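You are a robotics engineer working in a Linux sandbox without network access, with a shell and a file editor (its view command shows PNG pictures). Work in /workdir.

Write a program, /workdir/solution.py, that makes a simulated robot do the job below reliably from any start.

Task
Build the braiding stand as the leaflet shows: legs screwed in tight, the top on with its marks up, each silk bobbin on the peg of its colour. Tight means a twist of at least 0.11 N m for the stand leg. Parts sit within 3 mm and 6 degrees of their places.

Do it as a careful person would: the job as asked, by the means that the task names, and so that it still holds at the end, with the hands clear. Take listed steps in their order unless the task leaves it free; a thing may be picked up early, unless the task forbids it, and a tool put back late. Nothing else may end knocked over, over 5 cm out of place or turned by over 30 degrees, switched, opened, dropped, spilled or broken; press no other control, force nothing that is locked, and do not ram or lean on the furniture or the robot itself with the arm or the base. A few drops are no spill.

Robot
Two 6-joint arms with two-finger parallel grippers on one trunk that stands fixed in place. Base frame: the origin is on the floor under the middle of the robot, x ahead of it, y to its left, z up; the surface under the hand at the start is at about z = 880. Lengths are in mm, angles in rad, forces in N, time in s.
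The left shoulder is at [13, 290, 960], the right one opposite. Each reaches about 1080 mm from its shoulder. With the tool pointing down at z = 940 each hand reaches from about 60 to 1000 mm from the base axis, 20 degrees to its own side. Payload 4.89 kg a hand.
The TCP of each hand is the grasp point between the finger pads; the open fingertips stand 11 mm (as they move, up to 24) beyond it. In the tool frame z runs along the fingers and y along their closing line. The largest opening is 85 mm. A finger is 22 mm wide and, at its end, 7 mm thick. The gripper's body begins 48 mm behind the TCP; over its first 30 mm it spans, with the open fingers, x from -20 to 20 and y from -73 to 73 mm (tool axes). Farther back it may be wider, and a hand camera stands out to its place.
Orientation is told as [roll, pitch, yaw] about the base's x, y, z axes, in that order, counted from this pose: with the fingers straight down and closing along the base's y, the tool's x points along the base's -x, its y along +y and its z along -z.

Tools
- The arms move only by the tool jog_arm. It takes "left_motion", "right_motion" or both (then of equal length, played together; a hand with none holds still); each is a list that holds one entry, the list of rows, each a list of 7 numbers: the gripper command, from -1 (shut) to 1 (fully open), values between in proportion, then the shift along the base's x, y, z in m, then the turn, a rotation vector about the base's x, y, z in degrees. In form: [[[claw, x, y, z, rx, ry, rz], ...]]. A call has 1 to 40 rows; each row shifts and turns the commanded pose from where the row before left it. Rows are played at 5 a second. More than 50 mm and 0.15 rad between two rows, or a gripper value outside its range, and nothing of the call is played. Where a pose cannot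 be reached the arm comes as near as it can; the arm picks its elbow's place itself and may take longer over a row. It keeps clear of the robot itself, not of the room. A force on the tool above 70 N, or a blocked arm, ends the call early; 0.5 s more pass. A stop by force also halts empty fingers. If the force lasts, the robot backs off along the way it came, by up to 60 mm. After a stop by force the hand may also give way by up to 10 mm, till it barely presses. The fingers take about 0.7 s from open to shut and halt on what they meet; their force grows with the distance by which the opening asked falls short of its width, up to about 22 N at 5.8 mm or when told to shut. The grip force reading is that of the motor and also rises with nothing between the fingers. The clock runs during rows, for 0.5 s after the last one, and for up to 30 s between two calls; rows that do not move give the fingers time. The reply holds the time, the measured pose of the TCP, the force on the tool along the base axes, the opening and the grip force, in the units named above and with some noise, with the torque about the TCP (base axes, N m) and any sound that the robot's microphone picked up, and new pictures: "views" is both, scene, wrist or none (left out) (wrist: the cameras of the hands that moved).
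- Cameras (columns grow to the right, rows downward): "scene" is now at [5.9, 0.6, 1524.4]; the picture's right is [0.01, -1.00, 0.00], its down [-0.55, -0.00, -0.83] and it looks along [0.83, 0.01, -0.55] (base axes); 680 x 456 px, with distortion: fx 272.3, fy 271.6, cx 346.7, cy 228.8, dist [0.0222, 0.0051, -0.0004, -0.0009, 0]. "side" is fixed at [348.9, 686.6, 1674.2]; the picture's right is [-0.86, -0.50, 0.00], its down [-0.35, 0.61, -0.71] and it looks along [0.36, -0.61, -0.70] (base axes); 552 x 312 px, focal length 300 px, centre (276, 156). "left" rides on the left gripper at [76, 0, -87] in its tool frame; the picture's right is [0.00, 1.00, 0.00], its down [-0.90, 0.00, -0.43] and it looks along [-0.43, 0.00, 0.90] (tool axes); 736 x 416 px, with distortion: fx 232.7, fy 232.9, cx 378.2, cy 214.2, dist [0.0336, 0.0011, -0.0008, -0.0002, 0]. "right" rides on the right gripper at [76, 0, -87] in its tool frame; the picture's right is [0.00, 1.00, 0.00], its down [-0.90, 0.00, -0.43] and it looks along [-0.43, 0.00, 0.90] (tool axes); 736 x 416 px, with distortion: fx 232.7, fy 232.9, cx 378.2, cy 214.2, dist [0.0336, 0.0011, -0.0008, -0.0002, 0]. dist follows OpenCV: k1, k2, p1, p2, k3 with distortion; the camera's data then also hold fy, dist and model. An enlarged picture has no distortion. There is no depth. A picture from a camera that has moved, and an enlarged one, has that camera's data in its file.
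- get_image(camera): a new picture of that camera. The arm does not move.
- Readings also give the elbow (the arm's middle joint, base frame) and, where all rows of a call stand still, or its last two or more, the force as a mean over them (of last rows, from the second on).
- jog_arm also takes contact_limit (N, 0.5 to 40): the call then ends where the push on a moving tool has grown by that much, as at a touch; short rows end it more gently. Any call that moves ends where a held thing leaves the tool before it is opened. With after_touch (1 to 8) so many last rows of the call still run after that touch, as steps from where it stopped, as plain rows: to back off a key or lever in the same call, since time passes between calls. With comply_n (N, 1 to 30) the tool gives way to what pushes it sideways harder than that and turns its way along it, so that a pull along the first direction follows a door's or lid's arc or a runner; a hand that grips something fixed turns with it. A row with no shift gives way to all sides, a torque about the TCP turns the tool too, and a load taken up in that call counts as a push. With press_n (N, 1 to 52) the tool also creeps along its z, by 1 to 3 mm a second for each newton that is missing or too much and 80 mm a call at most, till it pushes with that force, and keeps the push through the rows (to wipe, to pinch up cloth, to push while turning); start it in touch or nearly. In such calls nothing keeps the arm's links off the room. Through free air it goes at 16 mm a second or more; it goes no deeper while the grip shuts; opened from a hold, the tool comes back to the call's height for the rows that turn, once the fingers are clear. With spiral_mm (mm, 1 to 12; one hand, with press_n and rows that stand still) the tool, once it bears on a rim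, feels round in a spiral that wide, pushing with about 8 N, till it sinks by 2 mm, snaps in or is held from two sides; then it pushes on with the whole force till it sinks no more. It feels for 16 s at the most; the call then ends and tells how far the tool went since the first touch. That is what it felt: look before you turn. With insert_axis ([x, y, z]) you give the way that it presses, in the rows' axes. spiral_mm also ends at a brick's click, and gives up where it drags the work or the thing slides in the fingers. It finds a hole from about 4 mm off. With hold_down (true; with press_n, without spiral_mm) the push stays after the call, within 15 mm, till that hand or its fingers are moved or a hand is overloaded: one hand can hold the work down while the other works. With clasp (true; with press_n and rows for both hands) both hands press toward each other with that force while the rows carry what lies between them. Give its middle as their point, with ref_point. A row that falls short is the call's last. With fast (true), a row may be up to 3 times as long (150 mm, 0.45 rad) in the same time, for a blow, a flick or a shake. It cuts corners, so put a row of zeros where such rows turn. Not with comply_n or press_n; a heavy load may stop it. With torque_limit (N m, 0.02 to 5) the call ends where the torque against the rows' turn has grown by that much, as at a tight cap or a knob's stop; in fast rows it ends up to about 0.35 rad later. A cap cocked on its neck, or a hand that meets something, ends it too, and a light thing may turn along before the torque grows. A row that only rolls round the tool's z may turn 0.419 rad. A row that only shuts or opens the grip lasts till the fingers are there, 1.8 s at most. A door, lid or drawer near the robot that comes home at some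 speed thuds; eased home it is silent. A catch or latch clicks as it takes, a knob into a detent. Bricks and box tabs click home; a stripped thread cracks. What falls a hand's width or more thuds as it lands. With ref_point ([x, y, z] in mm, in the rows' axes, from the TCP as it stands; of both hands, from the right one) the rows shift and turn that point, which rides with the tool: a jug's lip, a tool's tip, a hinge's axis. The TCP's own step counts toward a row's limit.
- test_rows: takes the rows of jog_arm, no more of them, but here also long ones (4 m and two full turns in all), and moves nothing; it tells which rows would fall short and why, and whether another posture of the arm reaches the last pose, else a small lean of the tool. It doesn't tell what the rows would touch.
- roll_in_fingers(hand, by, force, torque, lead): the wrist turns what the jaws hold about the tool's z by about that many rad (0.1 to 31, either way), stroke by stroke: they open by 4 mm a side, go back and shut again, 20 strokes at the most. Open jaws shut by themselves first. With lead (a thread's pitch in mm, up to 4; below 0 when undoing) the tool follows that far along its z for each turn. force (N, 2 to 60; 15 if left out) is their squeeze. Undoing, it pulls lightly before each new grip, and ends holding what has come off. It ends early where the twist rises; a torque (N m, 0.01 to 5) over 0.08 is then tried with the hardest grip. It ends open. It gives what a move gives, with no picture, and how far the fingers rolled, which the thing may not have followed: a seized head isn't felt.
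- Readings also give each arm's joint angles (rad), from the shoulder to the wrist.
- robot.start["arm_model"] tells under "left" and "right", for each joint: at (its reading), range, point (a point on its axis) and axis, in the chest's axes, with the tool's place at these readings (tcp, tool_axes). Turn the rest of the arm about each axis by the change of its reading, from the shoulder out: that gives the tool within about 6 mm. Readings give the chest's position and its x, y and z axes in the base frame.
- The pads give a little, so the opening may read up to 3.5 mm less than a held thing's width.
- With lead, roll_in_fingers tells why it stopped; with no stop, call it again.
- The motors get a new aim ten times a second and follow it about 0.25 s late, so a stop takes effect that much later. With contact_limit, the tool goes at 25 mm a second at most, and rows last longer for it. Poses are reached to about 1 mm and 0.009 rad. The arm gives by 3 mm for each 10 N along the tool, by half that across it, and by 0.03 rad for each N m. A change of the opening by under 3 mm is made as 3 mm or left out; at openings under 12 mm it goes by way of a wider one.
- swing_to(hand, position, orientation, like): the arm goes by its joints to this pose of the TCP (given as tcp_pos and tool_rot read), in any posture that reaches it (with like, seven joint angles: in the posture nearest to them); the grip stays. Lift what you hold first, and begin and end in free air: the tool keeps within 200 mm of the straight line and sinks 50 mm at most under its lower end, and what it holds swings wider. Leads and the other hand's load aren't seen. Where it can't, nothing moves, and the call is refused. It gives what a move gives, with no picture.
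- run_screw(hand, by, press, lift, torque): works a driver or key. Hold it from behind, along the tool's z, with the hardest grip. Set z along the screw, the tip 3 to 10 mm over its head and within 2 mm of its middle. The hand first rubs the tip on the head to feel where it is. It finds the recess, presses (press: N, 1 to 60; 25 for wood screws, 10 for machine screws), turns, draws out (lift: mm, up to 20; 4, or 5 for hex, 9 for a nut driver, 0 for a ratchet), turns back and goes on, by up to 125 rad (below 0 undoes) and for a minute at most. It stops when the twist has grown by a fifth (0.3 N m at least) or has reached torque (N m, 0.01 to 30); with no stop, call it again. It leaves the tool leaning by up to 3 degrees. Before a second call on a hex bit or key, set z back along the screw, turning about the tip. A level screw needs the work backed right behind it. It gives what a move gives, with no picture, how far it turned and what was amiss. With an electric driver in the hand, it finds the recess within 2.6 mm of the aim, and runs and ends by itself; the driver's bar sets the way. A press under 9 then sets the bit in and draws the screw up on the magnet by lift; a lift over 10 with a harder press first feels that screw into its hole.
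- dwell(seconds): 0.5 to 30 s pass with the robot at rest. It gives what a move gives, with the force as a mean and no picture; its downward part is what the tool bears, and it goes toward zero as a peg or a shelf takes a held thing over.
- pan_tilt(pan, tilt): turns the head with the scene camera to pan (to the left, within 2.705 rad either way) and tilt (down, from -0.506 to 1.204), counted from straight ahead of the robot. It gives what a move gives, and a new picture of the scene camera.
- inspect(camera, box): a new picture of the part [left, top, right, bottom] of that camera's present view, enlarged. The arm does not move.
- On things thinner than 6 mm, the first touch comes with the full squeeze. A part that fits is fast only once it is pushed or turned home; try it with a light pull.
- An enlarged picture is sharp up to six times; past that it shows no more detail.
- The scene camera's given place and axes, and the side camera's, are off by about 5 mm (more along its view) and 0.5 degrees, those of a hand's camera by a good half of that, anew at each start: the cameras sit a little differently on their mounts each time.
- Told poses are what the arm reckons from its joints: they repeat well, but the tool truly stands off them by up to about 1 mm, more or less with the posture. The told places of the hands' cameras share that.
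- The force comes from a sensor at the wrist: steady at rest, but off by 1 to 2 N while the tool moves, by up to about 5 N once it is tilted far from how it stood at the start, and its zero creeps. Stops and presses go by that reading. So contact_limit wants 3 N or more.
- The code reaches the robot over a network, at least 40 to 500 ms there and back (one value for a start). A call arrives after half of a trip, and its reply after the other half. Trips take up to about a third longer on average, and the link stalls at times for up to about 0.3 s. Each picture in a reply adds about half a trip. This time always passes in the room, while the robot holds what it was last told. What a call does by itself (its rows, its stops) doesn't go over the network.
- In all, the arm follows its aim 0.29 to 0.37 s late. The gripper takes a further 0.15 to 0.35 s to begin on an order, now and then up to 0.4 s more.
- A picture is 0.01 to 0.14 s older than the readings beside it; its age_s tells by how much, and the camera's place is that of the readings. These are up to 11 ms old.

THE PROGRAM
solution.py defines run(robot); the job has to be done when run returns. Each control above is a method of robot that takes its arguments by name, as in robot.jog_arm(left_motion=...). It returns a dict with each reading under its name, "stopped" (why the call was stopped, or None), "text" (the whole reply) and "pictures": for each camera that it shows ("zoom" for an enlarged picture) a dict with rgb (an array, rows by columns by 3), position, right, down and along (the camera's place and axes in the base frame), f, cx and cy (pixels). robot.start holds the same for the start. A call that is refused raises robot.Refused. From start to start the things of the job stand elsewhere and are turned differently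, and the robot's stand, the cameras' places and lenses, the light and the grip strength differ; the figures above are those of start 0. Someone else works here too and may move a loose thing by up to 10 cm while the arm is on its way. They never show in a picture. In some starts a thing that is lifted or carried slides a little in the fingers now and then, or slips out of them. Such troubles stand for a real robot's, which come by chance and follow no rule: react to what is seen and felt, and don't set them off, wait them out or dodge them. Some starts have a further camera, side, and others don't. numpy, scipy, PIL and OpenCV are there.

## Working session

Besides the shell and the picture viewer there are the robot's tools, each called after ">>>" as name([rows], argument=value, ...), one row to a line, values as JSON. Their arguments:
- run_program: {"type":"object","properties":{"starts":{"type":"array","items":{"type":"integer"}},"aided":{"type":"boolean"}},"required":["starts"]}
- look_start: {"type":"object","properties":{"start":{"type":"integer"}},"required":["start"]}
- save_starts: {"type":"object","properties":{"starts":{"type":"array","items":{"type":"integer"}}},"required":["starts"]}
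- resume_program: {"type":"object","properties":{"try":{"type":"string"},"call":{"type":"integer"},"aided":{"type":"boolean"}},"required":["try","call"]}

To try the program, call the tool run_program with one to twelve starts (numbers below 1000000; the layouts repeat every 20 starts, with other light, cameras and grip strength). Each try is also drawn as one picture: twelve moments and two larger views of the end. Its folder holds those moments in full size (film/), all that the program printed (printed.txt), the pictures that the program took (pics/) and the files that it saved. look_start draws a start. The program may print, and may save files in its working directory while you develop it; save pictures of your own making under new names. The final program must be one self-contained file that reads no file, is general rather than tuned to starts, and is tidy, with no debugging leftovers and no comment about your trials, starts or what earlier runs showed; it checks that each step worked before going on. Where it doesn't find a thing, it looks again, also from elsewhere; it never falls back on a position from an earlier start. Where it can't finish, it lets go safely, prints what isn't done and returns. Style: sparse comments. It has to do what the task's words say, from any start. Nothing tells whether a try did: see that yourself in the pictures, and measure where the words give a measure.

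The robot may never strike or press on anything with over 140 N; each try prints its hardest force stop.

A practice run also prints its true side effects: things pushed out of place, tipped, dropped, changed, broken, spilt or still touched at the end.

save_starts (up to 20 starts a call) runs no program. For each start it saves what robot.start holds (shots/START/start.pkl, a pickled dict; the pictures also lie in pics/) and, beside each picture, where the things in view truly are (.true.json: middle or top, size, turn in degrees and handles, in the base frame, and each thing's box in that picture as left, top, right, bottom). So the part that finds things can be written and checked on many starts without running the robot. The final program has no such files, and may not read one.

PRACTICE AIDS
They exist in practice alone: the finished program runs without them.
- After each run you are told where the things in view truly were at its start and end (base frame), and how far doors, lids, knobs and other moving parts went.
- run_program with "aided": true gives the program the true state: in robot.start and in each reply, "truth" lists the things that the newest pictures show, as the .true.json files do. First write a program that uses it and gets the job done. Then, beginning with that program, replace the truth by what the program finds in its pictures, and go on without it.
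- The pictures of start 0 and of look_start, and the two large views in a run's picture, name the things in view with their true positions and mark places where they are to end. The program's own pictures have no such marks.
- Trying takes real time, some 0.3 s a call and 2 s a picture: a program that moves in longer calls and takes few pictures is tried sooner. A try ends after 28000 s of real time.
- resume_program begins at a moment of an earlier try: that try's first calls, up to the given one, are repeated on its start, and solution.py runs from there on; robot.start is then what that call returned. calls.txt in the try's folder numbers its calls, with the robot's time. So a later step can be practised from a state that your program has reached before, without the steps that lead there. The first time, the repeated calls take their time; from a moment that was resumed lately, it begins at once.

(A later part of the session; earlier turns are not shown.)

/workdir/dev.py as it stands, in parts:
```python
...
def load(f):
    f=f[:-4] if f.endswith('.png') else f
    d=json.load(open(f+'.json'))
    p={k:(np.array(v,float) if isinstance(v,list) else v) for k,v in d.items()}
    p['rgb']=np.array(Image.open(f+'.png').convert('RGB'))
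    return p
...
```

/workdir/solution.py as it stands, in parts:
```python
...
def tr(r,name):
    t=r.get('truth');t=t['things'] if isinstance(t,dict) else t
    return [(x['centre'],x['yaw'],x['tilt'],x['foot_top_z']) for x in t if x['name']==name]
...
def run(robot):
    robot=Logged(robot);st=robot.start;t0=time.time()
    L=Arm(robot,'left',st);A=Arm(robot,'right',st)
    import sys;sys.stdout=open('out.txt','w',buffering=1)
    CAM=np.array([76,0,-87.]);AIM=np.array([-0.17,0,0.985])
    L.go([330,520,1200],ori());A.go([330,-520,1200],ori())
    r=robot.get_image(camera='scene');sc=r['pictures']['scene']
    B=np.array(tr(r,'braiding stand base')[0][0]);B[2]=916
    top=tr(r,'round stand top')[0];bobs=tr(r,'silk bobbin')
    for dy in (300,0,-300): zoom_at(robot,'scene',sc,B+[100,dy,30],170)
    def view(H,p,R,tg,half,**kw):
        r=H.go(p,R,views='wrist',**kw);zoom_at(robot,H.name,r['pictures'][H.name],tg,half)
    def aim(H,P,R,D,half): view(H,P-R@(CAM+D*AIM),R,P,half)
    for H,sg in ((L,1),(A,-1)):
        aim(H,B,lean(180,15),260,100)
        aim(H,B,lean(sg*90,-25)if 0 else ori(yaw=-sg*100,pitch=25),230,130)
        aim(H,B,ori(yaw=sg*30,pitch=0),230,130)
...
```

```bash
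cd /workdir && python3 -c "
import pickle
st=pickle.load(open('shots/2/start.pkl','rb'))
print(st.keys())
t=st.get('truth')
print(type(t)); 
l=pickle.load(open('runs/007_start2/log.pkl','rb'))
for e in l[:14]:
    t=e['reply'].get('truth')
    print(e['n'],e['name'],list(e['reply'].get('pictures',{})), None if t is None else [x['name'][:12] for x in (t['things'] if isinstance(t,dict) else t)])
"; ls runs; cat shots/2/pics/*scene.true.json | head -c 3000
```

```text
dict_keys(['stopped', 'text', 'clock', 'left_tcp_pos', 'left_tool_rot', 'left_force', 'left_torque', 'left_grip_width', 'left_grip_force', 'left_joint angles', 'left_elbow', 'right_tcp_pos', 'right_tool_rot', 'right_force', 'right_torque', 'right_grip_width', 'right_grip_force', 'right_joint angles', 'right_elbow', 'chest position', 'chest axes', 'head pan, tilt', 'pictures', 'arm_model'])
<class 'NoneType'>
1 jog_arm [] ['round stand ', 'silk bobbin', 'silk bobbin', 'silk bobbin', 'silk bobbin', 'stand leg', 'stand leg', 'stand leg', 'stand leg', 'repair ticke', 'rubber stamp']
2 jog_arm [] ['round stand ', 'silk bobbin', 'silk bobbin', 'silk bobbin', 'silk bobbin', 'stand leg', 'stand leg', 'stand leg', 'stand leg', 'bag sealer a', 'button packe', 'bag sealer', 'bag sealer c', 'repair ticke', 'rubber stamp']
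3 get_image ['scene'] ['round stand ', 'silk bobbin', 'silk bobbin', 'silk bobbin', 'silk bobbin', 'stand leg', 'stand leg', 'stand leg', 'stand leg', 'bag sealer a', 'button packe', 'bag sealer', 'bag sealer c', 'repair ticke', 'rubber stamp']
4 inspect ['zoom'] ['round stand ', 'silk bobbin', 'silk bobbin', 'silk bobbin', 'silk bobbin', 'stand leg', 'stand leg', 'stand leg', 'stand leg', 'bag sealer a', 'button packe', 'bag sealer', 'bag sealer c', 'repair ticke', 'rubber stamp']
5 inspect ['zoom'] ['round stand ', 'silk bobbin', 'silk bobbin', 'silk bobbin', 'silk bobbin', 'stand leg', 'stand leg', 'stand leg', 'stand leg', 'bag sealer a', 'button packe', 'bag sealer', 'bag sealer c', 'repair ticke', 'rubber stamp']
6 inspect ['zoom'] ['round stand ', 'silk bobbin', 'silk bobbin', 'silk bobbin', 'silk bobbin', 'stand leg', 'stand leg', 'stand leg', 'stand leg', 'bag sealer a', 'button packe', 'bag sealer', 'bag sealer c', 'repair ticke', 'rubber stamp']
7 jog_arm ['left'] ['round stand ', 'silk bobbin', 'silk bobbin', 'silk bobbin', 'silk bobbin', 'stand leg', 'stand leg', 'stand leg', 'stand leg', 'braiding sta', 'braiding sta', 'bag sealer a', 'button packe', 'bag sealer', 'leaflet', 'paste dauber']
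8 inspect ['zoom'] ['round stand ', 'silk bobbin', 'silk bobbin', 'silk bobbin', 'silk bobbin', 'stand leg', 'stand leg', 'stand leg', 'stand leg', 'braiding sta', 'braiding sta', 'bag sealer a', 'button packe', 'bag sealer', 'leaflet', 'paste dauber']
9 jog_arm ['left'] ['round stand ', 'silk bobbin', 'silk bobbin', 'silk bobbin', 'silk bobbin', 'stand leg', 'stand leg', 'stand leg', 'stand leg', 'braiding sta', 'braiding sta', 'bag sealer a', 'button packe', 'leaflet', 'packing tabl', 'bag sealer']
10 inspect ['zoom'] ['round stand ', 'silk bobbin', 'silk bobbin', 'silk bobbin', 'silk bobbin', 'stand leg', 'stand leg', 'stand leg', 'stand leg', 'braiding sta', 'braiding sta', 'bag sealer a', 'button packe', 'leaflet', 'packing tabl', 'bag sealer']
11 jog_arm ['left'] ['round stand ', 'silk bobbin', 'silk bobbin', 'silk bobbin', 'silk bobbin', 'stand leg', 'stand leg', 'stand leg', 'stand leg', 'braiding sta', 'braiding sta', 'bag sealer a', 'button packe', 'packing tabl', 'leaflet', 'paste dauber']
12 inspect ['zoom'] ['round stand ', 'silk bobbin', 'silk bobbin', 'silk bobbin', 'silk bobbin', 'stand leg', 'stand leg', 'stand leg', 'stand leg', 'braiding sta', 'braiding sta', 'bag sealer a', 'button packe', 'packing tabl', 'leaflet', 'paste dauber']
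13 jog_arm ['left'] ['round stand ', 'silk bobbin', 'silk bobbin', 'silk bobbin', 'silk bobbin', 'stand leg', 'stand leg', 'stand leg', 'stand leg', 'paste dauber', 'paste pot', 'bag sealer a', 'button packe', 'pattern weig', 'pattern weig', 'bag sealer']
14 inspect ['zoom'] ['round stand ', 'silk bobbin', 'silk bobbin', 'silk bobbin', 'silk bobbin', 'stand leg', 'stand leg', 'stand leg', 'stand leg', 'paste dauber', 'paste pot', 'bag sealer a', 'button packe', 'pattern weig', 'pattern weig', 'bag sealer']
002_start0
003_start0
004_start0
005_start0
006_start0
007_start14
007_start2
007_start5
008_start0
008_start10
008_start11
008_start12
008_start13
008_start15
008_start16
008_start19
008_start4
008_start9
{"time_s": 0.0, "things": [{"name": "round stand top", "centre": [701.0, 486.0, 901.0], "size": [148.0, 148.0, 18.0], "yaw": 127.0, "tilt": 0, "foot_top_z": [892.0, 910.0], "box": [218, 202, 268, 237]}, {"name": "silk bobbin", "centre": [573.0, -43.0, 912.0], "size": [36.0, 34.0, 40.0], "yaw": -151.0, "tilt": 0, "foot_top_z": [892.0, 932.0], "box": [404, 259, 421, 280]}, {"name": "silk bobbin", "centre": [699.0, -81.0, 912.0], "size": [36.0, 34.0, 40.0], "yaw": -127.0, "tilt": 0, "foot_top_z": [892.0, 932.0], "box": [420, 230, 435, 248]}, {"name": "silk bobbin", "centre": [724.0, 92.0, 912.0], "size": [36.0, 34.0, 40.0], "yaw": -140.0, "tilt": 0, "foot_top_z": [892.0, 932.0], "box": [363, 218, 375, 235]}, {"name": "silk bobbin", "centre": [849.0, 267.0, 897.0], "size": [36.0, 34.0, 40.0], "yaw": 83.0, "tilt": 90, "foot_top_z": [875.0, 920.0], "box": [316, 193, 329, 207]}, {"name": "stand leg", "centre": [770.0, -25.0, 988.0], "size": [24.0, 24.0, 176.0], "yaw": -90.0, "tilt": 0, "foot_top_z": [900.0, 1076.0], "box": [405, 174, 419, 224]}, {"name": "stand leg", "centre":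 [770.0, -85.0, 988.0], "size": [24.0, 24.0, 176.0], "yaw": -90.0, "tilt": 0, "foot_top_z": [900.0, 1076.0], "box": [425, 176, 442, 226]}, {"name": "stand leg", "centre": [770.0, -145.0, 988.0], "size": [24.0, 24.0, 176.0], "yaw": -90.0, "tilt": 0, "foot_top_z": [900.0, 1076.0], "box": [445, 178, 463, 229]}, {"name": "stand leg", "centre": [770.0, -205.0, 988.0], "size": [24.0, 24.0, 176.0], "yaw": -90.0, "tilt": 0, "foot_top_z": [900.0, 1076.0], "box": [465, 193, 486, 231]}, {"name": "braiding stand base", "centre": [602.0, 165.0, 917.0], "size": [260.0, 140.0, 50.0], "yaw": -90.0, "tilt": 0, "foot_top_z": [892.0, 942.0], "box": [283, 229, 386, 280]}, {"name": "braiding stand board", "centre": [670.0, 165.0, 895.0], "size": [880.0, 296.0, 30.0], "yaw": -90.0, "tilt": 0, "foot_top_z": [880.0, 910.0], "box": [176, 197, 509, 307]}, {"name": "paste dauber", "centre": [850.0, 420.0, 909.0], "size": [32.0, 32.0, 59.0], "yaw": 90.0, "tilt": 0, "foot_top_z": [880.0, 939.0], "box": [275, 185, 285, 203]}]}
```

```bash
cd /workdir && python3 - <<'E'
s=open('solution.py').read()
s=s.replace("B=np.array(tr(r,'braiding stand base')[0][0]);B[2]=916","B=np.array(tr(st,'braiding stand base')[0][0]);B[2]=916")
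s=s.replace("top=tr(r,'round stand top')[0];bobs=tr(r,'silk bobbin')","top=tr(st,'round stand top')[0];bobs=tr(st,'silk bobbin')")
open('solution.py','w').write(s)
E
python3 -c "
import pickle
for s in (0,4,9,16):
  l=pickle.load(open('/workdir/runs/008_start%d/log.pkl'%s,'rb'))
  print([x['name'][:16] for x in l[0]['reply']['truth']])
"; cat runs/008_start4/printed.txt | tail -5; head -30 runs/007_start2/printed.txt
```

```text
['round stand top', 'silk bobbin', 'silk bobbin', 'silk bobbin', 'silk bobbin', 'stand leg', 'stand leg', 'stand leg', 'stand leg', 'repair ticket', 'rubber stamp', 'gummed tape disp', 'braiding stand b', 'braiding stand b']
['round stand top', 'silk bobbin', 'silk bobbin', 'silk bobbin', 'silk bobbin', 'stand leg', 'stand leg', 'stand leg', 'stand leg', 'repair ticket', 'rubber stamp', 'gummed tape disp']
['round stand top', 'silk bobbin', 'silk bobbin', 'silk bobbin', 'silk bobbin', 'stand leg', 'stand leg', 'stand leg', 'stand leg', 'rubber stamp', 'repair ticket', 'braiding stand b', 'braiding stand b', 'leaflet', 'ink pad']
['round stand top', 'silk bobbin', 'silk bobbin', 'silk bobbin', 'silk bobbin', 'stand leg', 'stand leg', 'stand leg', 'stand leg', 'repair ticket', 'rubber stamp', 'braiding stand b', 'gummed tape disp', 'braiding stand b']
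  File "solution.py", line 73, in run
    B=np.array(tr(r,'braiding stand base')[0][0]);B[2]=916
               ~~~~~~~~~~~~~~~~~~~~~~~~~~~^^^
IndexError: list index out of range
t0 1798458345.8928092
hold 26.1 [602.5 290.9 941.2] [0.0, -0.613, -1.57] F [-4.4  0.6 20.4] T [-0.37  0.13  0.03] w 0.0 22.1 stop None []
grip 47.2 [ 770.3  -24.4 1045. ] [0.004, -0.002, -0.002] F [0.3 0.  0.2] T [0.   0.04 0.  ] w 24.1 31.2 stop None []
touch 53.9 [ 565.7  202.2 1055.9] [0.004, -0.002, -0.002] F [-0.5 -0.1 -0.4] T [0.02 0.06 0.01] w 24.1 32.0 stop stopped in row 6 (right hand): the force on the tool changed by as much as was asked; the commanded pose now lies on the row's line, as far along as the tool got ["stopped in row 6 (right hand): the force on the tool changed by as much as was asked; the commanded pose now lies on the row's line, as far along as the tool got"]
turn 2.23 2.95 55.8 [ 564.7  202.  1055.5] [0.002, -0.005, -2.227] F [-4.5 -4.3 -0.4] T [-0.06  0.03  0.03] w 24.1 31.6 stop None []
back 60.7 [ 565.7  202.2 1055.4] [0.003, -0.002, -2.604] F [ 0.4  0.1 -0.1] T [-0.01  0.07 -0.01] w 33.6 0.1 stop None []
turn 8.14 2.951 64.9 [ 565.2  202.4 1053.6] [0.002, 0.0, -2.229] F [-2.1 -0.2  0.4] T [-0.03  0.06  0.04] w 23.5 32.1 stop None []
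back 69.2 [ 565.6  202.5 1053.5] [0.003, 0.005, -2.607] F [0.6 0.  0.4] T [-0.01  0.07  0.  ] w 33.3 0.0 stop None []
turn 14.05 2.957 73.4 [ 565.5  202.5 1052.6] [0.002, 0.004, -2.234] F [-1.7  0.1  1.7] T [-0.02  0.05  0.02] w 23.2 31.5 stop None []
back 77.7 [ 565.4  202.9 1052.3] [0.002, -0.002, -2.609] F [ 0.1 -0.2  0. ] T [0.03 0.   0.  ] w 33.3 0.1 stop None []
turn 19.95 2.95 82.1 [ 565.4  202.9 1050.5] [0.0, 0.003, -2.229] F [0.9 0.6 0.2] T [-0.01 -0.03 -0.01] w 24.1 31.8 stop None []
back 86.5 [ 565.5  202.1 1050.4] [0.002, 0.0, -2.611] F [0.1 0.  0.3] T [-0.01  0.01  0.  ] w 33.6 0.0 stop None []
turn 23.00 0.105 89.4 [ 564.5  202.2 1050.6] [0.0, 0.002, 0.616] F [-1.6 -2.7  2.2] T [-0.04 -0.01  0.02] w 24.1 31.7 stop None []
([565.0, 202.0, 994.0], 33.0, 0, [906.0, 1082.0])
turn 25.06 2.159 94.2 [ 565.2  202.7 1050.2] [0.0, 0.003, -1.438] F [-2.4  0.4  0.5] T [-0.03  0.   -0.2 ] w 24.1 31.6 stop stopped in row 19 (right hand): the torque grew by the amount asked; the commanded pose is now the measured one ['stopped in row 19 (right hand): the torque grew by the amount asked; the commanded pose is now the measured one']
([565.0, 202.0, 994.0], -85.0, 0, [906.0, 1082.0])
dwell 96.5 [ 565.2  202.7 1050.2] [0.0, 0.004, -1.436] F [-2.6  0.2  0.4] T [-0.04  0.03 -0.18] w 24.1 32.0 stop None []
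[([565.0, 202.0, 994.0], -85.0, 0, [906.0, 1082.0]), ([770.0, -85.0, 988.0], -90.0, 0, [900.0, 1076.0]), ([770.0, -145.0, 988.0], -90.0, 0, [900.0, 1076.0]), ([770.0, -205.0, 988.0], -90.0, 0, [900.0, 1076.0])] [([602.0, 165.0, 917.0], -90.0, 0, [892.0, 942.0])]
1 jog_ 7.8/2.6; 2 jog_ 7.8/2.7; 3 get_ 2.4/0.0; 4 insp 1.7/0.0; 5 insp 1.4/0.0; 6 insp 1.5/0.0; 7 jog_ 11.9/3.6; 8 insp 1.5/0.0; 9 jog_ 12.1/3.6; 10 insp 2.0/0.0; 11 jog_ 6.9/1.8; 12 insp 1.4/0.0; 13 jog_ 10.4/3.2; 14 insp 1.4/0.0; 15 jog_ 8.9/3.2; 16 jog_ 6.4/2.3; 17 jog_ 8.2/1.4; 18 jog_ 15.0/1.7; 19 jog_ 57.4/4.5; 20 insp 3.1/0.0; 21 jog_ 46.5/3.6; 22 insp 2.5/0.0; 23 jog_ 32.2/2.6; 24 insp 2.8/0.0; 25 jog_ 37.5/3.2; 26 jog_ 18.4/1.9; 27 insp 3.2/0.0; 28 jog_ 24.5/2.1; 29 insp 2.3/0.0; 30 jog_ 17.1/1.4; 31 jog_ 22.4/1.8; 32 jog_ 17.9/1.3; 33 jog_ 33.2/2.5; 34 jog_ 12.6/0.8; 35 insp 2.2/0.0; 36 jog_ 23.5/2.1; 37 jog_ 21.8/1.9; 38 jog_ 53.5/4.9; 39 jog_ 47.8/4.2; 40 jog_ 40.7/4.3; 41 jog_ 45.1/4.2; 42 jog_ 43.7/4.3; 43 jog_ 53.1/4.4; 44 jog_ 49.7/4.4; 45 jog_ 33.4/2.9; 46 get_ 2.1/0.0; 47 jog_ 61.6/4.8; 48 get_ 2.8/0.0; 49 dwel 14.0/1.2; 50 dwel 14.0/1.1; 51 jog_ 23.3/1.6; 52 jog_ 15.1/1.1; 53 jog_ 43.9/3.0; 54 insp 3.9/0.0; t1 1798459383.7076716
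```

```bash
cd /workdir && python3 - <<'E'
s=open('solution.py').read()
s=s.replace("B=np.array(tr(st,'braiding stand base')[0][0]);B[2]=916","B=np.array(max(tr(r,'stand leg'),key=lambda l:l[0][1])[0])-[168,-190,0];B[2]=916")
s=s.replace("top=tr(st,'round stand top')[0];bobs=tr(st,'silk bobbin')","top=tr(r,'round stand top')[0];bobs=tr(r,'silk bobbin')")
open('solution.py','w').write(s)
import pickle
for st in (0,4,9,10,11,12,13,15,16,19):
  l=pickle.load(open('/workdir/runs/008_start%d/log.pkl'%st,'rb'))
  t=l[-1]['reply']['truth']
  print(st,[sum(x['name']==n for x in t) for n in ('round stand top','silk bobbin','stand leg')])
E
python3 -m py_compile solution.py
```

```text
0 [1, 4, 4]
4 [1, 4, 4]
9 [1, 4, 4]
10 [1, 4, 4]
11 [1, 4, 4]
12 [1, 4, 4]
13 [1, 4, 4]
15 [1, 4, 4]
16 [1, 4, 4]
19 [1, 4, 4]
```

>>> run_program(starts=[0,4,9,10,11,12,13,15,16,19], aided=true)

```text
start 0: the program ran to its end; ended at 99 s after 64 calls; force stops 0; side effects: braid leg0 on the floor; picture: runs/009_start0/film.png
truly, at the start (base frame, mm): round stand top middle [704.0, 359.0, 901.0], turned -34.0 degrees; silk bobbin middle [783.0, -13.0, 912.0], turned -179.0 degrees; silk bobbin middle [640.0, -279.0, 912.0], turned -85.0 degrees; silk bobbin middle [787.0, -111.0, 912.0], turned -89.0 degrees; silk bobbin middle [745.0, 103.0, 912.0], turned -61.0 degrees; stand leg middle [770.0, -175.0, 988.0], turned -90.0 degrees; stand leg middle [770.0, -235.0, 988.0], turned -90.0 degrees; stand leg middle [770.0, -295.0, 988.0], turned -90.0 degrees; stand leg middle [770.0, -355.0, 988.0], turned -90.0 degrees; braiding stand base middle [602.0, 15.0, 917.0], turned -90.0 degrees; braiding stand board middle [670.0, 15.0, 895.0], turned -90.0 degrees
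truly, at the end (base frame, mm): round stand top middle [704.0, 358.0, 901.0], turned -33.0 degrees; silk bobbin middle [783.0, -13.0, 912.0], turned -179.0 degrees; silk bobbin middle [566.0, -87.0, 936.0], turned -13.0 degrees; silk bobbin middle [787.0, -111.0, 912.0], turned -89.0 degrees; silk bobbin middle [745.0, 103.0, 912.0], turned -61.0 degrees; stand leg middle [166.0, -260.0, 12.0], turned 64.0 degrees; stand leg middle [770.0, -235.0, 988.0], turned -90.0 degrees; stand leg middle [770.0, -295.0, 988.0], turned -90.0 degrees; stand leg middle [770.0, -355.0, 988.0], turned -90.0 degrees; button packet middle [360.0, -620.0, 883.0], turned -90.0 degrees; repair ticket middle [370.0, 660.0, 881.0], turned -90.0 degrees; rubber stamp middle [470.0, 660.0, 919.0], turned -90.0 degrees; gummed tape dispenser lever middle [505.0, 822.0, 1066.0], turned to -0.0 degrees (shut 0.0, open 65.0); bag sealer arm middle [460.0, -834.0, 1020.0], turned to 20.0 degrees (shut 20.0, open 0.0)
truly, parts that move: gummed tape dispenser lever turns from 0 (shut) to 65 (open) degrees: -0 at the start, -0 to -0 on the way, -0 at the end; bag sealer arm turns from 20 (shut) to 0 (open) degrees: 20 at the start, 20 to 20 on the way, 20 at the end; packing table top center drawer slides from 0 (shut) to 288 (open) mm: 0 at the start, 0 to 0 on the way, 0 at the end

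start 4: the program ran to its end; ended at 84 s after 64 calls; force stops 0; side effects: none; picture: runs/009_start4/film.png
truly, at the start (base frame, mm): round stand top middle [663.0, 331.0, 901.0], turned -158.0 degrees; silk bobbin middle [766.0, -122.0, 912.0], turned 125.0 degrees; silk bobbin middle [693.0, -222.0, 912.0], turned -130.0 degrees; silk bobbin middle [762.0, 84.0, 912.0], turned 132.0 degrees; silk bobbin middle [753.0, -23.0, 912.0], turned 178.0 degrees; stand leg middle [770.0, -175.0, 988.0], turned -90.0 degrees; stand leg middle [770.0, -235.0, 988.0], turned -90.0 degrees; stand leg middle [770.0, -295.0, 988.0], turned -90.0 degrees; stand leg middle [770.0, -355.0, 988.0], turned -90.0 degrees; braiding stand base middle [602.0, 15.0, 917.0], turned -90.0 degrees; braiding stand board middle [670.0, 15.0, 895.0], turned -90.0 degrees; paste dauber middle [850.0, 270.0, 909.0], turned 90.0 degrees
truly, at the end (base frame, mm): round stand top middle [663.0, 332.0, 901.0], turned -158.0 degrees; silk bobbin middle [766.0, -122.0, 912.0], turned 125.0 degrees; silk bobbin middle [566.0, -86.0, 936.0], turned -60.0 degrees; silk bobbin middle [762.0, 84.0, 912.0], turned 132.0 degrees; silk bobbin middle [753.0, -23.0, 912.0], turned 178.0 degrees; stand leg middle [639.0, -22.0, 999.0], turned -92.0 degrees; stand leg middle [770.0, -235.0, 988.0], turned -90.0 degrees; stand leg middle [770.0, -295.0, 988.0], turned -90.0 degrees; stand leg middle [770.0, -355.0, 988.0], turned -90.0 degrees; button packet middle [360.0, -620.0, 883.0], turned -90.0 degrees; repair ticket middle [370.0, 660.0, 881.0], turned -90.0 degrees; rubber stamp middle [470.0, 660.0, 919.0], turned -90.0 degrees; gummed tape dispenser lever middle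 [505.0, 822.0, 1066.0], turned to -0.0 degrees (shut 0.0, open 65.0); bag sealer arm middle [460.0, -834.0, 1020.0], turned to 20.0 degrees (shut 20.0, open 0.0)
truly, parts that move: gummed tape dispenser lever turns from 0 (shut) to 65 (open) degrees: -0 at the start, -0 to -0 on the way, -0 at the end; packing table top center drawer slides from 0 (shut) to 288 (open) mm: 0 at the start, 0 to 0 on the way, 0 at the end; bag sealer arm turns from 20 (shut) to 0 (open) degrees: 20 at the start, 20 to 20 on the way, 20 at the end

start 9: the program ran to its end; ended at 105 s after 64 calls; force stops 0; side effects: none; picture: runs/009_start9/film.png
truly, at the start (base frame, mm): round stand top middle [580.0, 348.0, 901.0], turned 121.0 degrees; silk bobbin middle [665.0, -78.0, 912.0], turned -46.0 degrees; silk bobbin middle [650.0, -231.0, 912.0], turned 90.0 degrees; silk bobbin middle [659.0, 91.0, 912.0], turned -134.0 degrees; silk bobbin middle [718.0, 218.0, 912.0], turned -78.0 degrees; stand leg middle [720.0, -125.0, 988.0], turned -90.0 degrees; stand leg middle [720.0, -185.0, 988.0], turned -90.0 degrees; stand leg middle [720.0, -245.0, 988.0], turned -90.0 degrees; stand leg middle [720.0, -305.0, 988.0], turned -90.0 degrees; braiding stand base middle [552.0, 65.0, 917.0], turned -90.0 degrees; braiding stand board middle [620.0, 65.0, 895.0], turned -90.0 degrees; leaflet middle [880.0, -78.0, 1013.0], turned -90.0 degrees
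truly, at the end (base frame, mm): round stand top middle [579.0, 348.0, 901.0], turned 119.0 degrees; silk bobbin middle [665.0, -78.0, 912.0], turned -46.0 degrees; silk bobbin middle [515.0, -37.0, 936.0], turned 158.0 degrees; silk bobbin middle [659.0, 91.0, 912.0], turned -134.0 degrees; silk bobbin middle [718.0, 218.0, 912.0], turned -78.0 degrees; stand leg middle [575.0, -79.0, 924.0], turned -150.0 degrees; stand leg middle [720.0, -185.0, 988.0], turned -90.0 degrees; stand leg middle [720.0, -245.0, 988.0], turned -90.0 degrees; stand leg middle [720.0, -305.0, 988.0], turned -90.0 degrees; button packet middle [310.0, -570.0, 883.0], turned -90.0 degrees; bag sealer arm middle [410.0, -784.0, 1020.0], turned to 20.0 degrees (shut 20.0, open 0.0); rubber stamp middle [420.0, 710.0, 919.0], turned -90.0 degrees; repair ticket middle [320.0, 710.0, 881.0], turned -90.0 degrees; bag sealer middle [372.0, -810.0, 927.0], turned -90.0 degrees; bag sealer cord middle [556.0, -704.0, 887.0]; bag sealer plug middle [693.0, -570.0, 965.0], turned -90.0 degrees
truly, parts that move: bag sealer arm turns from 20 (shut) to 0 (open) degrees: 20 at the start, 20 to 20 on the way, 20 at the end; packing table top center drawer slides from 0 (shut) to 288 (open) mm: 0 at the start, 0 to 0 on the way, 0 at the end; gummed tape dispenser lever turns from 0 (shut) to 65 (open) degrees: -0 at the start, -0 to -0 on the way, -0 at the end

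start 10: the program ran to its end; ended at 89 s after 64 calls; force stops 0; side effects: none; picture: runs/009_start10/film.png
truly, at the start (base frame, mm): round stand top middle [742.0, 402.0, 901.0], turned -90.0 degrees; silk bobbin middle [664.0, -208.0, 912.0], turned -179.0 degrees; silk bobbin middle [594.0, -126.0, 912.0], turned 61.0 degrees; silk bobbin middle [796.0, 80.0, 912.0], turned 132.0 degrees; silk bobbin middle [740.0, 184.0, 912.0], turned 177.0 degrees; stand leg middle [770.0, -125.0, 988.0], turned -90.0 degrees; stand leg middle [770.0, -185.0, 988.0], turned -90.0 degrees; stand leg middle [770.0, -245.0, 988.0], turned -90.0 degrees; stand leg middle [770.0, -305.0, 988.0], turned -90.0 degrees; braiding stand base middle [602.0, 65.0, 917.0], turned -90.0 degrees; braiding stand board middle [670.0, 65.0, 895.0], turned -90.0 degrees
truly, at the end (base frame, mm): round stand top middle [742.0, 402.0, 901.0], turned -90.0 degrees; silk bobbin middle [664.0, -208.0, 912.0], turned -179.0 degrees; silk bobbin middle [566.0, -37.0, 936.0], turned 132.0 degrees; silk bobbin middle [796.0, 80.0, 912.0], turned 132.0 degrees; silk bobbin middle [740.0, 184.0, 912.0], turned 177.0 degrees; stand leg middle [513.0, 55.0, 920.0], turned 101.0 degrees; stand leg middle [770.0, -185.0, 988.0], turned -90.0 degrees; stand leg middle [770.0, -245.0, 988.0], turned -90.0 degrees; stand leg middle [770.0, -305.0, 988.0], turned -90.0 degrees; button packet middle [360.0, -570.0, 883.0], turned -90.0 degrees; bag sealer arm middle [460.0, -784.0, 1020.0], turned to 20.0 degrees (shut 20.0, open 0.0); repair ticket middle [370.0, 710.0, 881.0], turned -90.0 degrees; rubber stamp middle [470.0, 710.0, 919.0], turned -90.0 degrees; gummed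 tape dispenser lever middle [505.0, 872.0, 1066.0], turned to -0.0 degrees (shut 0.0, open 65.0); bag sealer middle [422.0, -810.0, 927.0], turned -90.0 degrees
truly, parts that move: gummed tape dispenser lever turns from 0 (shut) to 65 (open) degrees: -0 at the start, -0 to -0 on the way, -0 at the end; bag sealer arm turns from 20 (shut) to 0 (open) degrees: 20 at the start, 20 to 20 on the way, 20 at the end; packing table top center drawer slides from 0 (shut) to 288 (open) mm: 0 at the start, 0 to 0 on the way, 0 at the end

start 11: the program ran to its end; ended at 116 s after 64 calls; force stops 0; side effects: none; picture: runs/009_start11/film.png
truly, at the start (base frame, mm): round stand top middle [629.0, 338.0, 901.0], turned -162.0 degrees; silk bobbin middle [738.0, -39.0, 912.0], turned -111.0 degrees; silk bobbin middle [584.0, -128.0, 912.0], turned -101.0 degrees; silk bobbin middle [617.0, -214.0, 912.0], turned -128.0 degrees; silk bobbin middle [678.0, 80.0, 912.0], turned -162.0 degrees; stand leg middle [720.0, -125.0, 988.0], turned -90.0 degrees; stand leg middle [720.0, -185.0, 988.0], turned -90.0 degrees; stand leg middle [720.0, -245.0, 988.0], turned -90.0 degrees; stand leg middle [720.0, -305.0, 988.0], turned -90.0 degrees; braiding stand base middle [552.0, 65.0, 917.0], turned -90.0 degrees; braiding stand board middle [620.0, 65.0, 895.0], turned -90.0 degrees; paste dauber middle [800.0, 320.0, 909.0], turned 90.0 degrees; leaflet middle [880.0, -78.0, 1013.0], turned -90.0 degrees
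truly, at the end (base frame, mm): round stand top middle [629.0, 338.0, 901.0], turned -161.0 degrees; silk bobbin middle [738.0, -39.0, 912.0], turned -111.0 degrees; silk bobbin middle [516.0, -36.0, 936.0], turned -32.0 degrees; silk bobbin middle [617.0, -214.0, 912.0], turned -128.0 degrees; silk bobbin middle [678.0, 80.0, 912.0], turned -162.0 degrees; stand leg middle [440.0, 140.0, 914.0], turned 44.0 degrees; stand leg middle [720.0, -185.0, 988.0], turned -90.0 degrees; stand leg middle [720.0, -245.0, 988.0], turned -90.0 degrees; stand leg middle [720.0, -305.0, 988.0], turned -90.0 degrees; button packet middle [310.0, -570.0, 883.0], turned -90.0 degrees; bag sealer arm middle [410.0, -784.0, 1020.0], turned to 20.0 degrees (shut 20.0, open 0.0); rubber stamp middle [420.0, 710.0, 919.0], turned -90.0 degrees; repair ticket middle [320.0, 710.0, 881.0], turned -90.0 degrees; gummed tape dispenser lever middle [455.0, 872.0, 1066.0], turned to -0.0 degrees (shut 0.0, open 65.0); bag sealer middle [372.0, -810.0, 927.0], turned -90.0 degrees; bag sealer cord middle [556.0, -704.0, 887.0]
truly, parts that move: gummed tape dispenser lever turns from 0 (shut) to 65 (open) degrees: -0 at the start, -0 to -0 on the way, -0 at the end; bag sealer arm turns from 20 (shut) to 0 (open) degrees: 20 at the start, 20 to 20 on the way, 20 at the end; packing table top center drawer slides from 0 (shut) to 288 (open) mm: 0 at the start, 0 to 0 on the way, 0 at the end

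start 12: the program ran to its end; ended at 114 s after 64 calls; force stops 0; side effects: none; picture: runs/009_start12/film.png
truly, at the start (base frame, mm): round stand top middle [614.0, 338.0, 901.0], turned -63.0 degrees; silk bobbin middle [729.0, -118.0, 912.0], turned 100.0 degrees; silk bobbin middle [582.0, -173.0, 912.0], turned 111.0 degrees; silk bobbin middle [578.0, -260.0, 912.0], turned 58.0 degrees; silk bobbin middle [726.0, -11.0, 912.0], turned -65.0 degrees; stand leg middle [720.0, -175.0, 988.0], turned -90.0 degrees; stand leg middle [720.0, -235.0, 988.0], turned -90.0 degrees; stand leg middle [720.0, -295.0, 988.0], turned -90.0 degrees; stand leg middle [720.0, -355.0, 988.0], turned -90.0 degrees; braiding stand base middle [552.0, 15.0, 917.0], turned -90.0 degrees; braiding stand board middle [620.0, 15.0, 895.0], turned -90.0 degrees; bag sealer plug middle [693.0, -620.0, 965.0], turned -90.0 degrees
truly, at the end (base frame, mm): round stand top middle [600.0, 253.0, 901.0], turned -64.0 degrees; silk bobbin middle [729.0, -118.0, 912.0], turned 100.0 degrees; silk bobbin middle [516.0, -87.0, 936.0], turned 175.0 degrees; silk bobbin middle [578.0, -260.0, 912.0], turned 58.0 degrees; silk bobbin middle [726.0, -11.0, 912.0], turned -65.0 degrees; stand leg middle [650.0, -175.0, 980.0], turned -90.0 degrees; stand leg middle [720.0, -235.0, 988.0], turned -90.0 degrees; stand leg middle [720.0, -295.0, 988.0], turned -90.0 degrees; stand leg middle [720.0, -355.0, 988.0], turned -90.0 degrees; button packet middle [310.0, -620.0, 883.0], turned -90.0 degrees; rubber stamp middle [420.0, 660.0, 919.0], turned -90.0 degrees; repair ticket middle [320.0, 660.0, 881.0], turned -90.0 degrees; gummed tape dispenser lever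 middle [455.0, 822.0, 1066.0], turned to -0.0 degrees (shut 0.0, open 65.0); bag sealer arm middle [410.0, -834.0, 1020.0], turned to 20.0 degrees (shut 20.0, open 0.0); ink pad middle [600.0, 660.0, 888.0], turned -90.0 degrees; bag sealer plug middle [693.0, -620.0, 965.0], turned -90.0 degrees
truly, parts that move: gummed tape dispenser lever turns from 0 (shut) to 65 (open) degrees: -0 at the start, -0 to -0 on the way, -0 at the end; packing table top center drawer slides from 0 (shut) to 288 (open) mm: 0 at the start, 0 to 0 on the way, 0 at the end; bag sealer arm turns from 20 (shut) to 0 (open) degrees: 20 at the start, 20 to 20 on the way, 20 at the end

start 13: the program ran to its end; ended at 106 s after 64 calls; force stops 0; side effects: none; picture: runs/009_start13/film.png
truly, at the start (base frame, mm): round stand top middle [636.0, 328.0, 901.0], turned -175.0 degrees; silk bobbin middle [598.0, -234.0, 912.0], turned 160.0 degrees; silk bobbin middle [615.0, -103.0, 912.0], turned -170.0 degrees; silk bobbin middle [739.0, 2.0, 912.0], turned -76.0 degrees; silk bobbin middle [681.0, 148.0, 912.0], turned 83.0 degrees; stand leg middle [720.0, -125.0, 988.0], turned -90.0 degrees; stand leg middle [720.0, -185.0, 988.0], turned -90.0 degrees; stand leg middle [720.0, -245.0, 988.0], turned -90.0 degrees; stand leg middle [720.0, -305.0, 988.0], turned -90.0 degrees; braiding stand base middle [552.0, 65.0, 917.0], turned -90.0 degrees; braiding stand board middle [620.0, 65.0, 895.0], turned -90.0 degrees; paste dauber middle [800.0, 320.0, 909.0], turned 90.0 degrees; leaflet middle [880.0, -78.0, 1013.0], turned -90.0 degrees; paste pot middle [810.0, 400.0, 894.0], turned -90.0 degrees
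truly, at the end (base frame, mm): round stand top middle [637.0, 328.0, 901.0], turned -174.0 degrees; silk bobbin middle [598.0, -234.0, 912.0], turned 160.0 degrees; silk bobbin middle [516.0, -37.0, 936.0], turned -111.0 degrees; silk bobbin middle [739.0, 2.0, 912.0], turned -76.0 degrees; silk bobbin middle [681.0, 148.0, 912.0], turned 83.0 degrees; stand leg middle [660.0, -242.0, 915.0], turned -120.0 degrees; stand leg middle [721.0, -185.0, 988.0], turned -90.0 degrees; stand leg middle [765.0, -337.0, 904.0], turned -180.0 degrees; stand leg middle [719.0, -306.0, 988.0], turned -88.0 degrees; button packet middle [310.0, -570.0, 883.0], turned -90.0 degrees; bag sealer arm middle [410.0, -784.0, 1020.0], turned to 20.0 degrees (shut 20.0, open 0.0); rubber stamp middle [420.0, 710.0, 919.0], turned -90.0 degrees; repair ticket middle [320.0, 710.0, 881.0], turned -90.0 degrees; bag sealer middle [372.0, -810.0, 927.0], turned -90.0 degrees; bag sealer cord middle [556.0, -704.0, 887.0]; bag sealer plug middle [693.0, -570.0, 965.0], turned -90.0 degrees
truly, parts that move: bag sealer arm turns from 20 (shut) to 0 (open) degrees: 20 at the start, 20 to 20 on the way, 20 at the end; packing table top center drawer slides from 0 (shut) to 288 (open) mm: 0 at the start, 0 to 0 on the way, 0 at the end; gummed tape dispenser lever turns from 0 (shut) to 65 (open) degrees: -0 at the start, -0 to -0 on the way, -0 at the end

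start 15: the program ran to its end; ended at 87 s after 64 calls; force stops 0; side effects: none; picture: runs/009_start15/film.png
truly, at the start (base frame, mm): round stand top middle [607.0, 336.0, 901.0], turned 121.0 degrees; silk bobbin middle [643.0, -256.0, 912.0], turned 149.0 degrees; silk bobbin middle [721.0, -46.0, 912.0], turned -17.0 degrees; silk bobbin middle [661.0, -96.0, 912.0], turned 142.0 degrees; silk bobbin middle [681.0, 109.0, 912.0], turned 178.0 degrees; stand leg middle [720.0, -175.0, 988.0], turned -90.0 degrees; stand leg middle [720.0, -235.0, 988.0], turned -90.0 degrees; stand leg middle [720.0, -295.0, 988.0], turned -90.0 degrees; stand leg middle [720.0, -355.0, 988.0], turned -90.0 degrees; braiding stand base middle [552.0, 15.0, 917.0], turned -90.0 degrees; leaflet middle [880.0, -128.0, 1013.0], turned -90.0 degrees; bag sealer plug middle [693.0, -620.0, 965.0], turned -90.0 degrees; yellow t-shirt middle [889.0, -437.0, 918.0], its own corners (two of the hem, then the upper outer ends) [[808.0, -446.0, 886.0], [873.0, -432.0, 886.0], [938.0, -536.0, 886.0], [832.0, -370.0, 886.0]], the middle of its top edge [969.0, -459.0, 886.0], 19% lying open; braiding stand board middle [620.0, 15.0, 895.0], turned -90.0 degrees; sewing basket middle [880.0, -452.0, 925.0], turned -90.0 degrees
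truly, at the end (base frame, mm): round stand top middle [606.0, 336.0, 901.0], turned 121.0 degrees; silk bobbin middle [516.0, -87.0, 936.0], turned -152.0 degrees; silk bobbin middle [721.0, -46.0, 912.0], turned -17.0 degrees; silk bobbin middle [661.0, -96.0, 912.0], turned 142.0 degrees; silk bobbin middle [681.0, 109.0, 912.0], turned 178.0 degrees; stand leg middle [550.0, -148.0, 904.0], turned -105.0 degrees; stand leg middle [720.0, -235.0, 988.0], turned -90.0 degrees; stand leg middle [720.0, -295.0, 988.0], turned -90.0 degrees; stand leg middle [720.0, -355.0, 988.0], turned -90.0 degrees; button packet middle [310.0, -620.0, 883.0], turned -90.0 degrees; rubber stamp middle [420.0, 660.0, 919.0], turned -90.0 degrees; repair ticket middle [320.0, 660.0, 881.0], turned -90.0 degrees; gummed tape dispenser lever middle [455.0, 822.0, 1066.0], turned to -0.0 degrees (shut 0.0, open 65.0); bag sealer arm middle [410.0, -834.0, 1020.0], turned to 20.0 degrees (shut 20.0, open 0.0); ink pad middle [599.0, 660.0, 888.0], turned -90.0 degrees; bag sealer plug middle [693.0, -620.0, 965.0], turned -90.0 degrees
truly, parts that move: gummed tape dispenser lever turns from 0 (shut) to 65 (open) degrees: -0 at the start, -0 to -0 on the way, -0 at the end; bag sealer arm turns from 20 (shut) to 0 (open) degrees: 20 at the start, 20 to 20 on the way, 20 at the end; packing table top center drawer slides from 0 (shut) to 288 (open) mm: 0 at the start, 0 to 0 on the way, 0 at the end

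start 16: the program ran to its end; ended at 102 s after 71 calls; force stops 0; side effects: none; picture: runs/009_start16/film.png
truly, at the start (base frame, mm): round stand top middle [708.0, 396.0, 901.0], turned -111.0 degrees; silk bobbin middle [667.0, -210.0, 912.0], turned -98.0 degrees; silk bobbin middle [612.0, -123.0, 912.0], turned 128.0 degrees; silk bobbin middle [794.0, 77.0, 912.0], turned 149.0 degrees; silk bobbin middle [849.0, 167.0, 897.0], turned -89.0 degrees; stand leg middle [770.0, -125.0, 988.0], turned -90.0 degrees; stand leg middle [770.0, -185.0, 988.0], turned -90.0 degrees; stand leg middle [770.0, -245.0, 988.0], turned -90.0 degrees; stand leg middle [770.0, -305.0, 988.0], turned -90.0 degrees; braiding stand base middle [602.0, 65.0, 917.0], turned -90.0 degrees; braiding stand board middle [670.0, 65.0, 895.0], turned -90.0 degrees; paste dauber middle [850.0, 320.0, 909.0], turned 90.0 degrees
truly, at the end (base frame, mm): round stand top middle [708.0, 396.0, 901.0], turned -111.0 degrees; silk bobbin middle [667.0, -210.0, 912.0], turned -98.0 degrees; silk bobbin middle [566.0, -37.0, 936.0], turned -163.0 degrees; silk bobbin middle [794.0, 77.0, 912.0], turned 149.0 degrees; silk bobbin middle [849.0, 167.0, 897.0], turned -89.0 degrees; stand leg middle [778.0, -164.0, 925.0], turned -94.0 degrees; stand leg middle [770.0, -186.0, 988.0], turned -90.0 degrees; stand leg middle [770.0, -245.0, 988.0], turned -90.0 degrees; stand leg middle [770.0, -305.0, 988.0], turned -90.0 degrees; button packet middle [360.0, -570.0, 883.0], turned -90.0 degrees; bag sealer arm middle [460.0, -784.0, 1020.0], turned to 20.0 degrees (shut 20.0, open 0.0); repair ticket middle [370.0, 710.0, 881.0], turned -90.0 degrees;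 rubber stamp middle [470.0, 710.0, 919.0], turned -90.0 degrees; gummed tape dispenser lever middle [505.0, 872.0, 1066.0], turned to -0.0 degrees (shut 0.0, open 65.0); bag sealer middle [422.0, -810.0, 927.0], turned -90.0 degrees
truly, parts that move: gummed tape dispenser lever turns from 0 (shut) to 65 (open) degrees: -0 at the start, -0 to -0 on the way, -0 at the end; bag sealer arm turns from 20 (shut) to 0 (open) degrees: 20 at the start, 20 to 20 on the way, 20 at the end; packing table top center drawer slides from 0 (shut) to 288 (open) mm: 0 at the start, 0 to 0 on the way, 0 at the end; card embosser roller yoke slides from 0 (shut) to 4 (open) mm: 0 at the start, 0 to 0 on the way, 0 at the end; card embosser crank turns from 0 (shut) to 360 (open) degrees: 0 at the start, 0 to 0 on the way, 0 at the end; card embosser roller turns from 0 (shut) to 360 (open) degrees: 0 at the start, 0 to 0 on the way, 0 at the end; card embosser lower roller turns from 0 (shut) to 360 (open) degrees: 0 at the start, 0 to 0 on the way, 0 at the end

start 19: the program ran to its end; ended at 106 s after 71 calls; force stops 0; side effects: none; picture: runs/009_start19/film.png
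truly, at the start (base frame, mm): round stand top middle [699.0, 353.0, 901.0], turned -156.0 degrees; silk bobbin middle [858.0, 143.0, 897.0], turned -85.0 degrees; silk bobbin middle [679.0, -280.0, 912.0], turned 96.0 degrees; silk bobbin middle [617.0, -168.0, 912.0], turned 47.0 degrees; silk bobbin middle [663.0, 190.0, 912.0], turned 6.0 degrees; stand leg middle [770.0, -175.0, 988.0], turned -90.0 degrees; stand leg middle [770.0, -235.0, 988.0], turned -90.0 degrees; stand leg middle [770.0, -295.0, 988.0], turned -90.0 degrees; stand leg middle [770.0, -355.0, 988.0], turned -90.0 degrees; braiding stand base middle [602.0, 15.0, 917.0], turned -90.0 degrees; braiding stand board middle [670.0, 15.0, 895.0], turned -90.0 degrees
truly, at the end (base frame, mm): round stand top middle [699.0, 353.0, 901.0], turned -156.0 degrees; silk bobbin middle [858.0, 143.0, 897.0], turned -85.0 degrees; silk bobbin middle [679.0, -280.0, 912.0], turned 96.0 degrees; silk bobbin middle [566.0, -86.0, 936.0], turned 117.0 degrees; silk bobbin middle [663.0, 190.0, 912.0], turned 6.0 degrees; stand leg middle [828.0, -252.0, 898.0], turned -180.0 degrees; stand leg middle [769.0, -236.0, 988.0], turned -89.0 degrees; stand leg middle [770.0, -295.0, 988.0], turned -90.0 degrees; stand leg middle [770.0, -355.0, 988.0], turned -90.0 degrees; button packet middle [360.0, -620.0, 883.0], turned -90.0 degrees; repair ticket middle [370.0, 660.0, 881.0], turned -90.0 degrees; rubber stamp middle [470.0, 660.0, 919.0], turned -90.0 degrees; bag sealer arm middle [460.0, -834.0, 1020.0], turned to 20.0 degrees (shut 20.0, open 0.0)
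truly, parts that move: card embosser crank turns from 0 (shut) to 360 (open) degrees: 0 at the start, 0 to 0 on the way, 0 at the end; card embosser roller yoke slides from 0 (shut) to 4 (open) mm: 0 at the start, 0 to 0 on the way, 0 at the end; card embosser roller turns from 0 (shut) to 360 (open) degrees: 0 at the start, 0 to 0 on the way, 0 at the end; card embosser lower roller turns from 0 (shut) to 360 (open) degrees: 0 at the start, 0 to 0 on the way, 0 at the end; bag sealer arm turns from 20 (shut) to 0 (open) degrees: 20 at the start, 20 to 20 on the way, 20 at the end; gummed tape dispenser lever turns from 0 (shut) to 65 (open) degrees: -0 at the start, -0 to -0 on the way, -0 at the end
```

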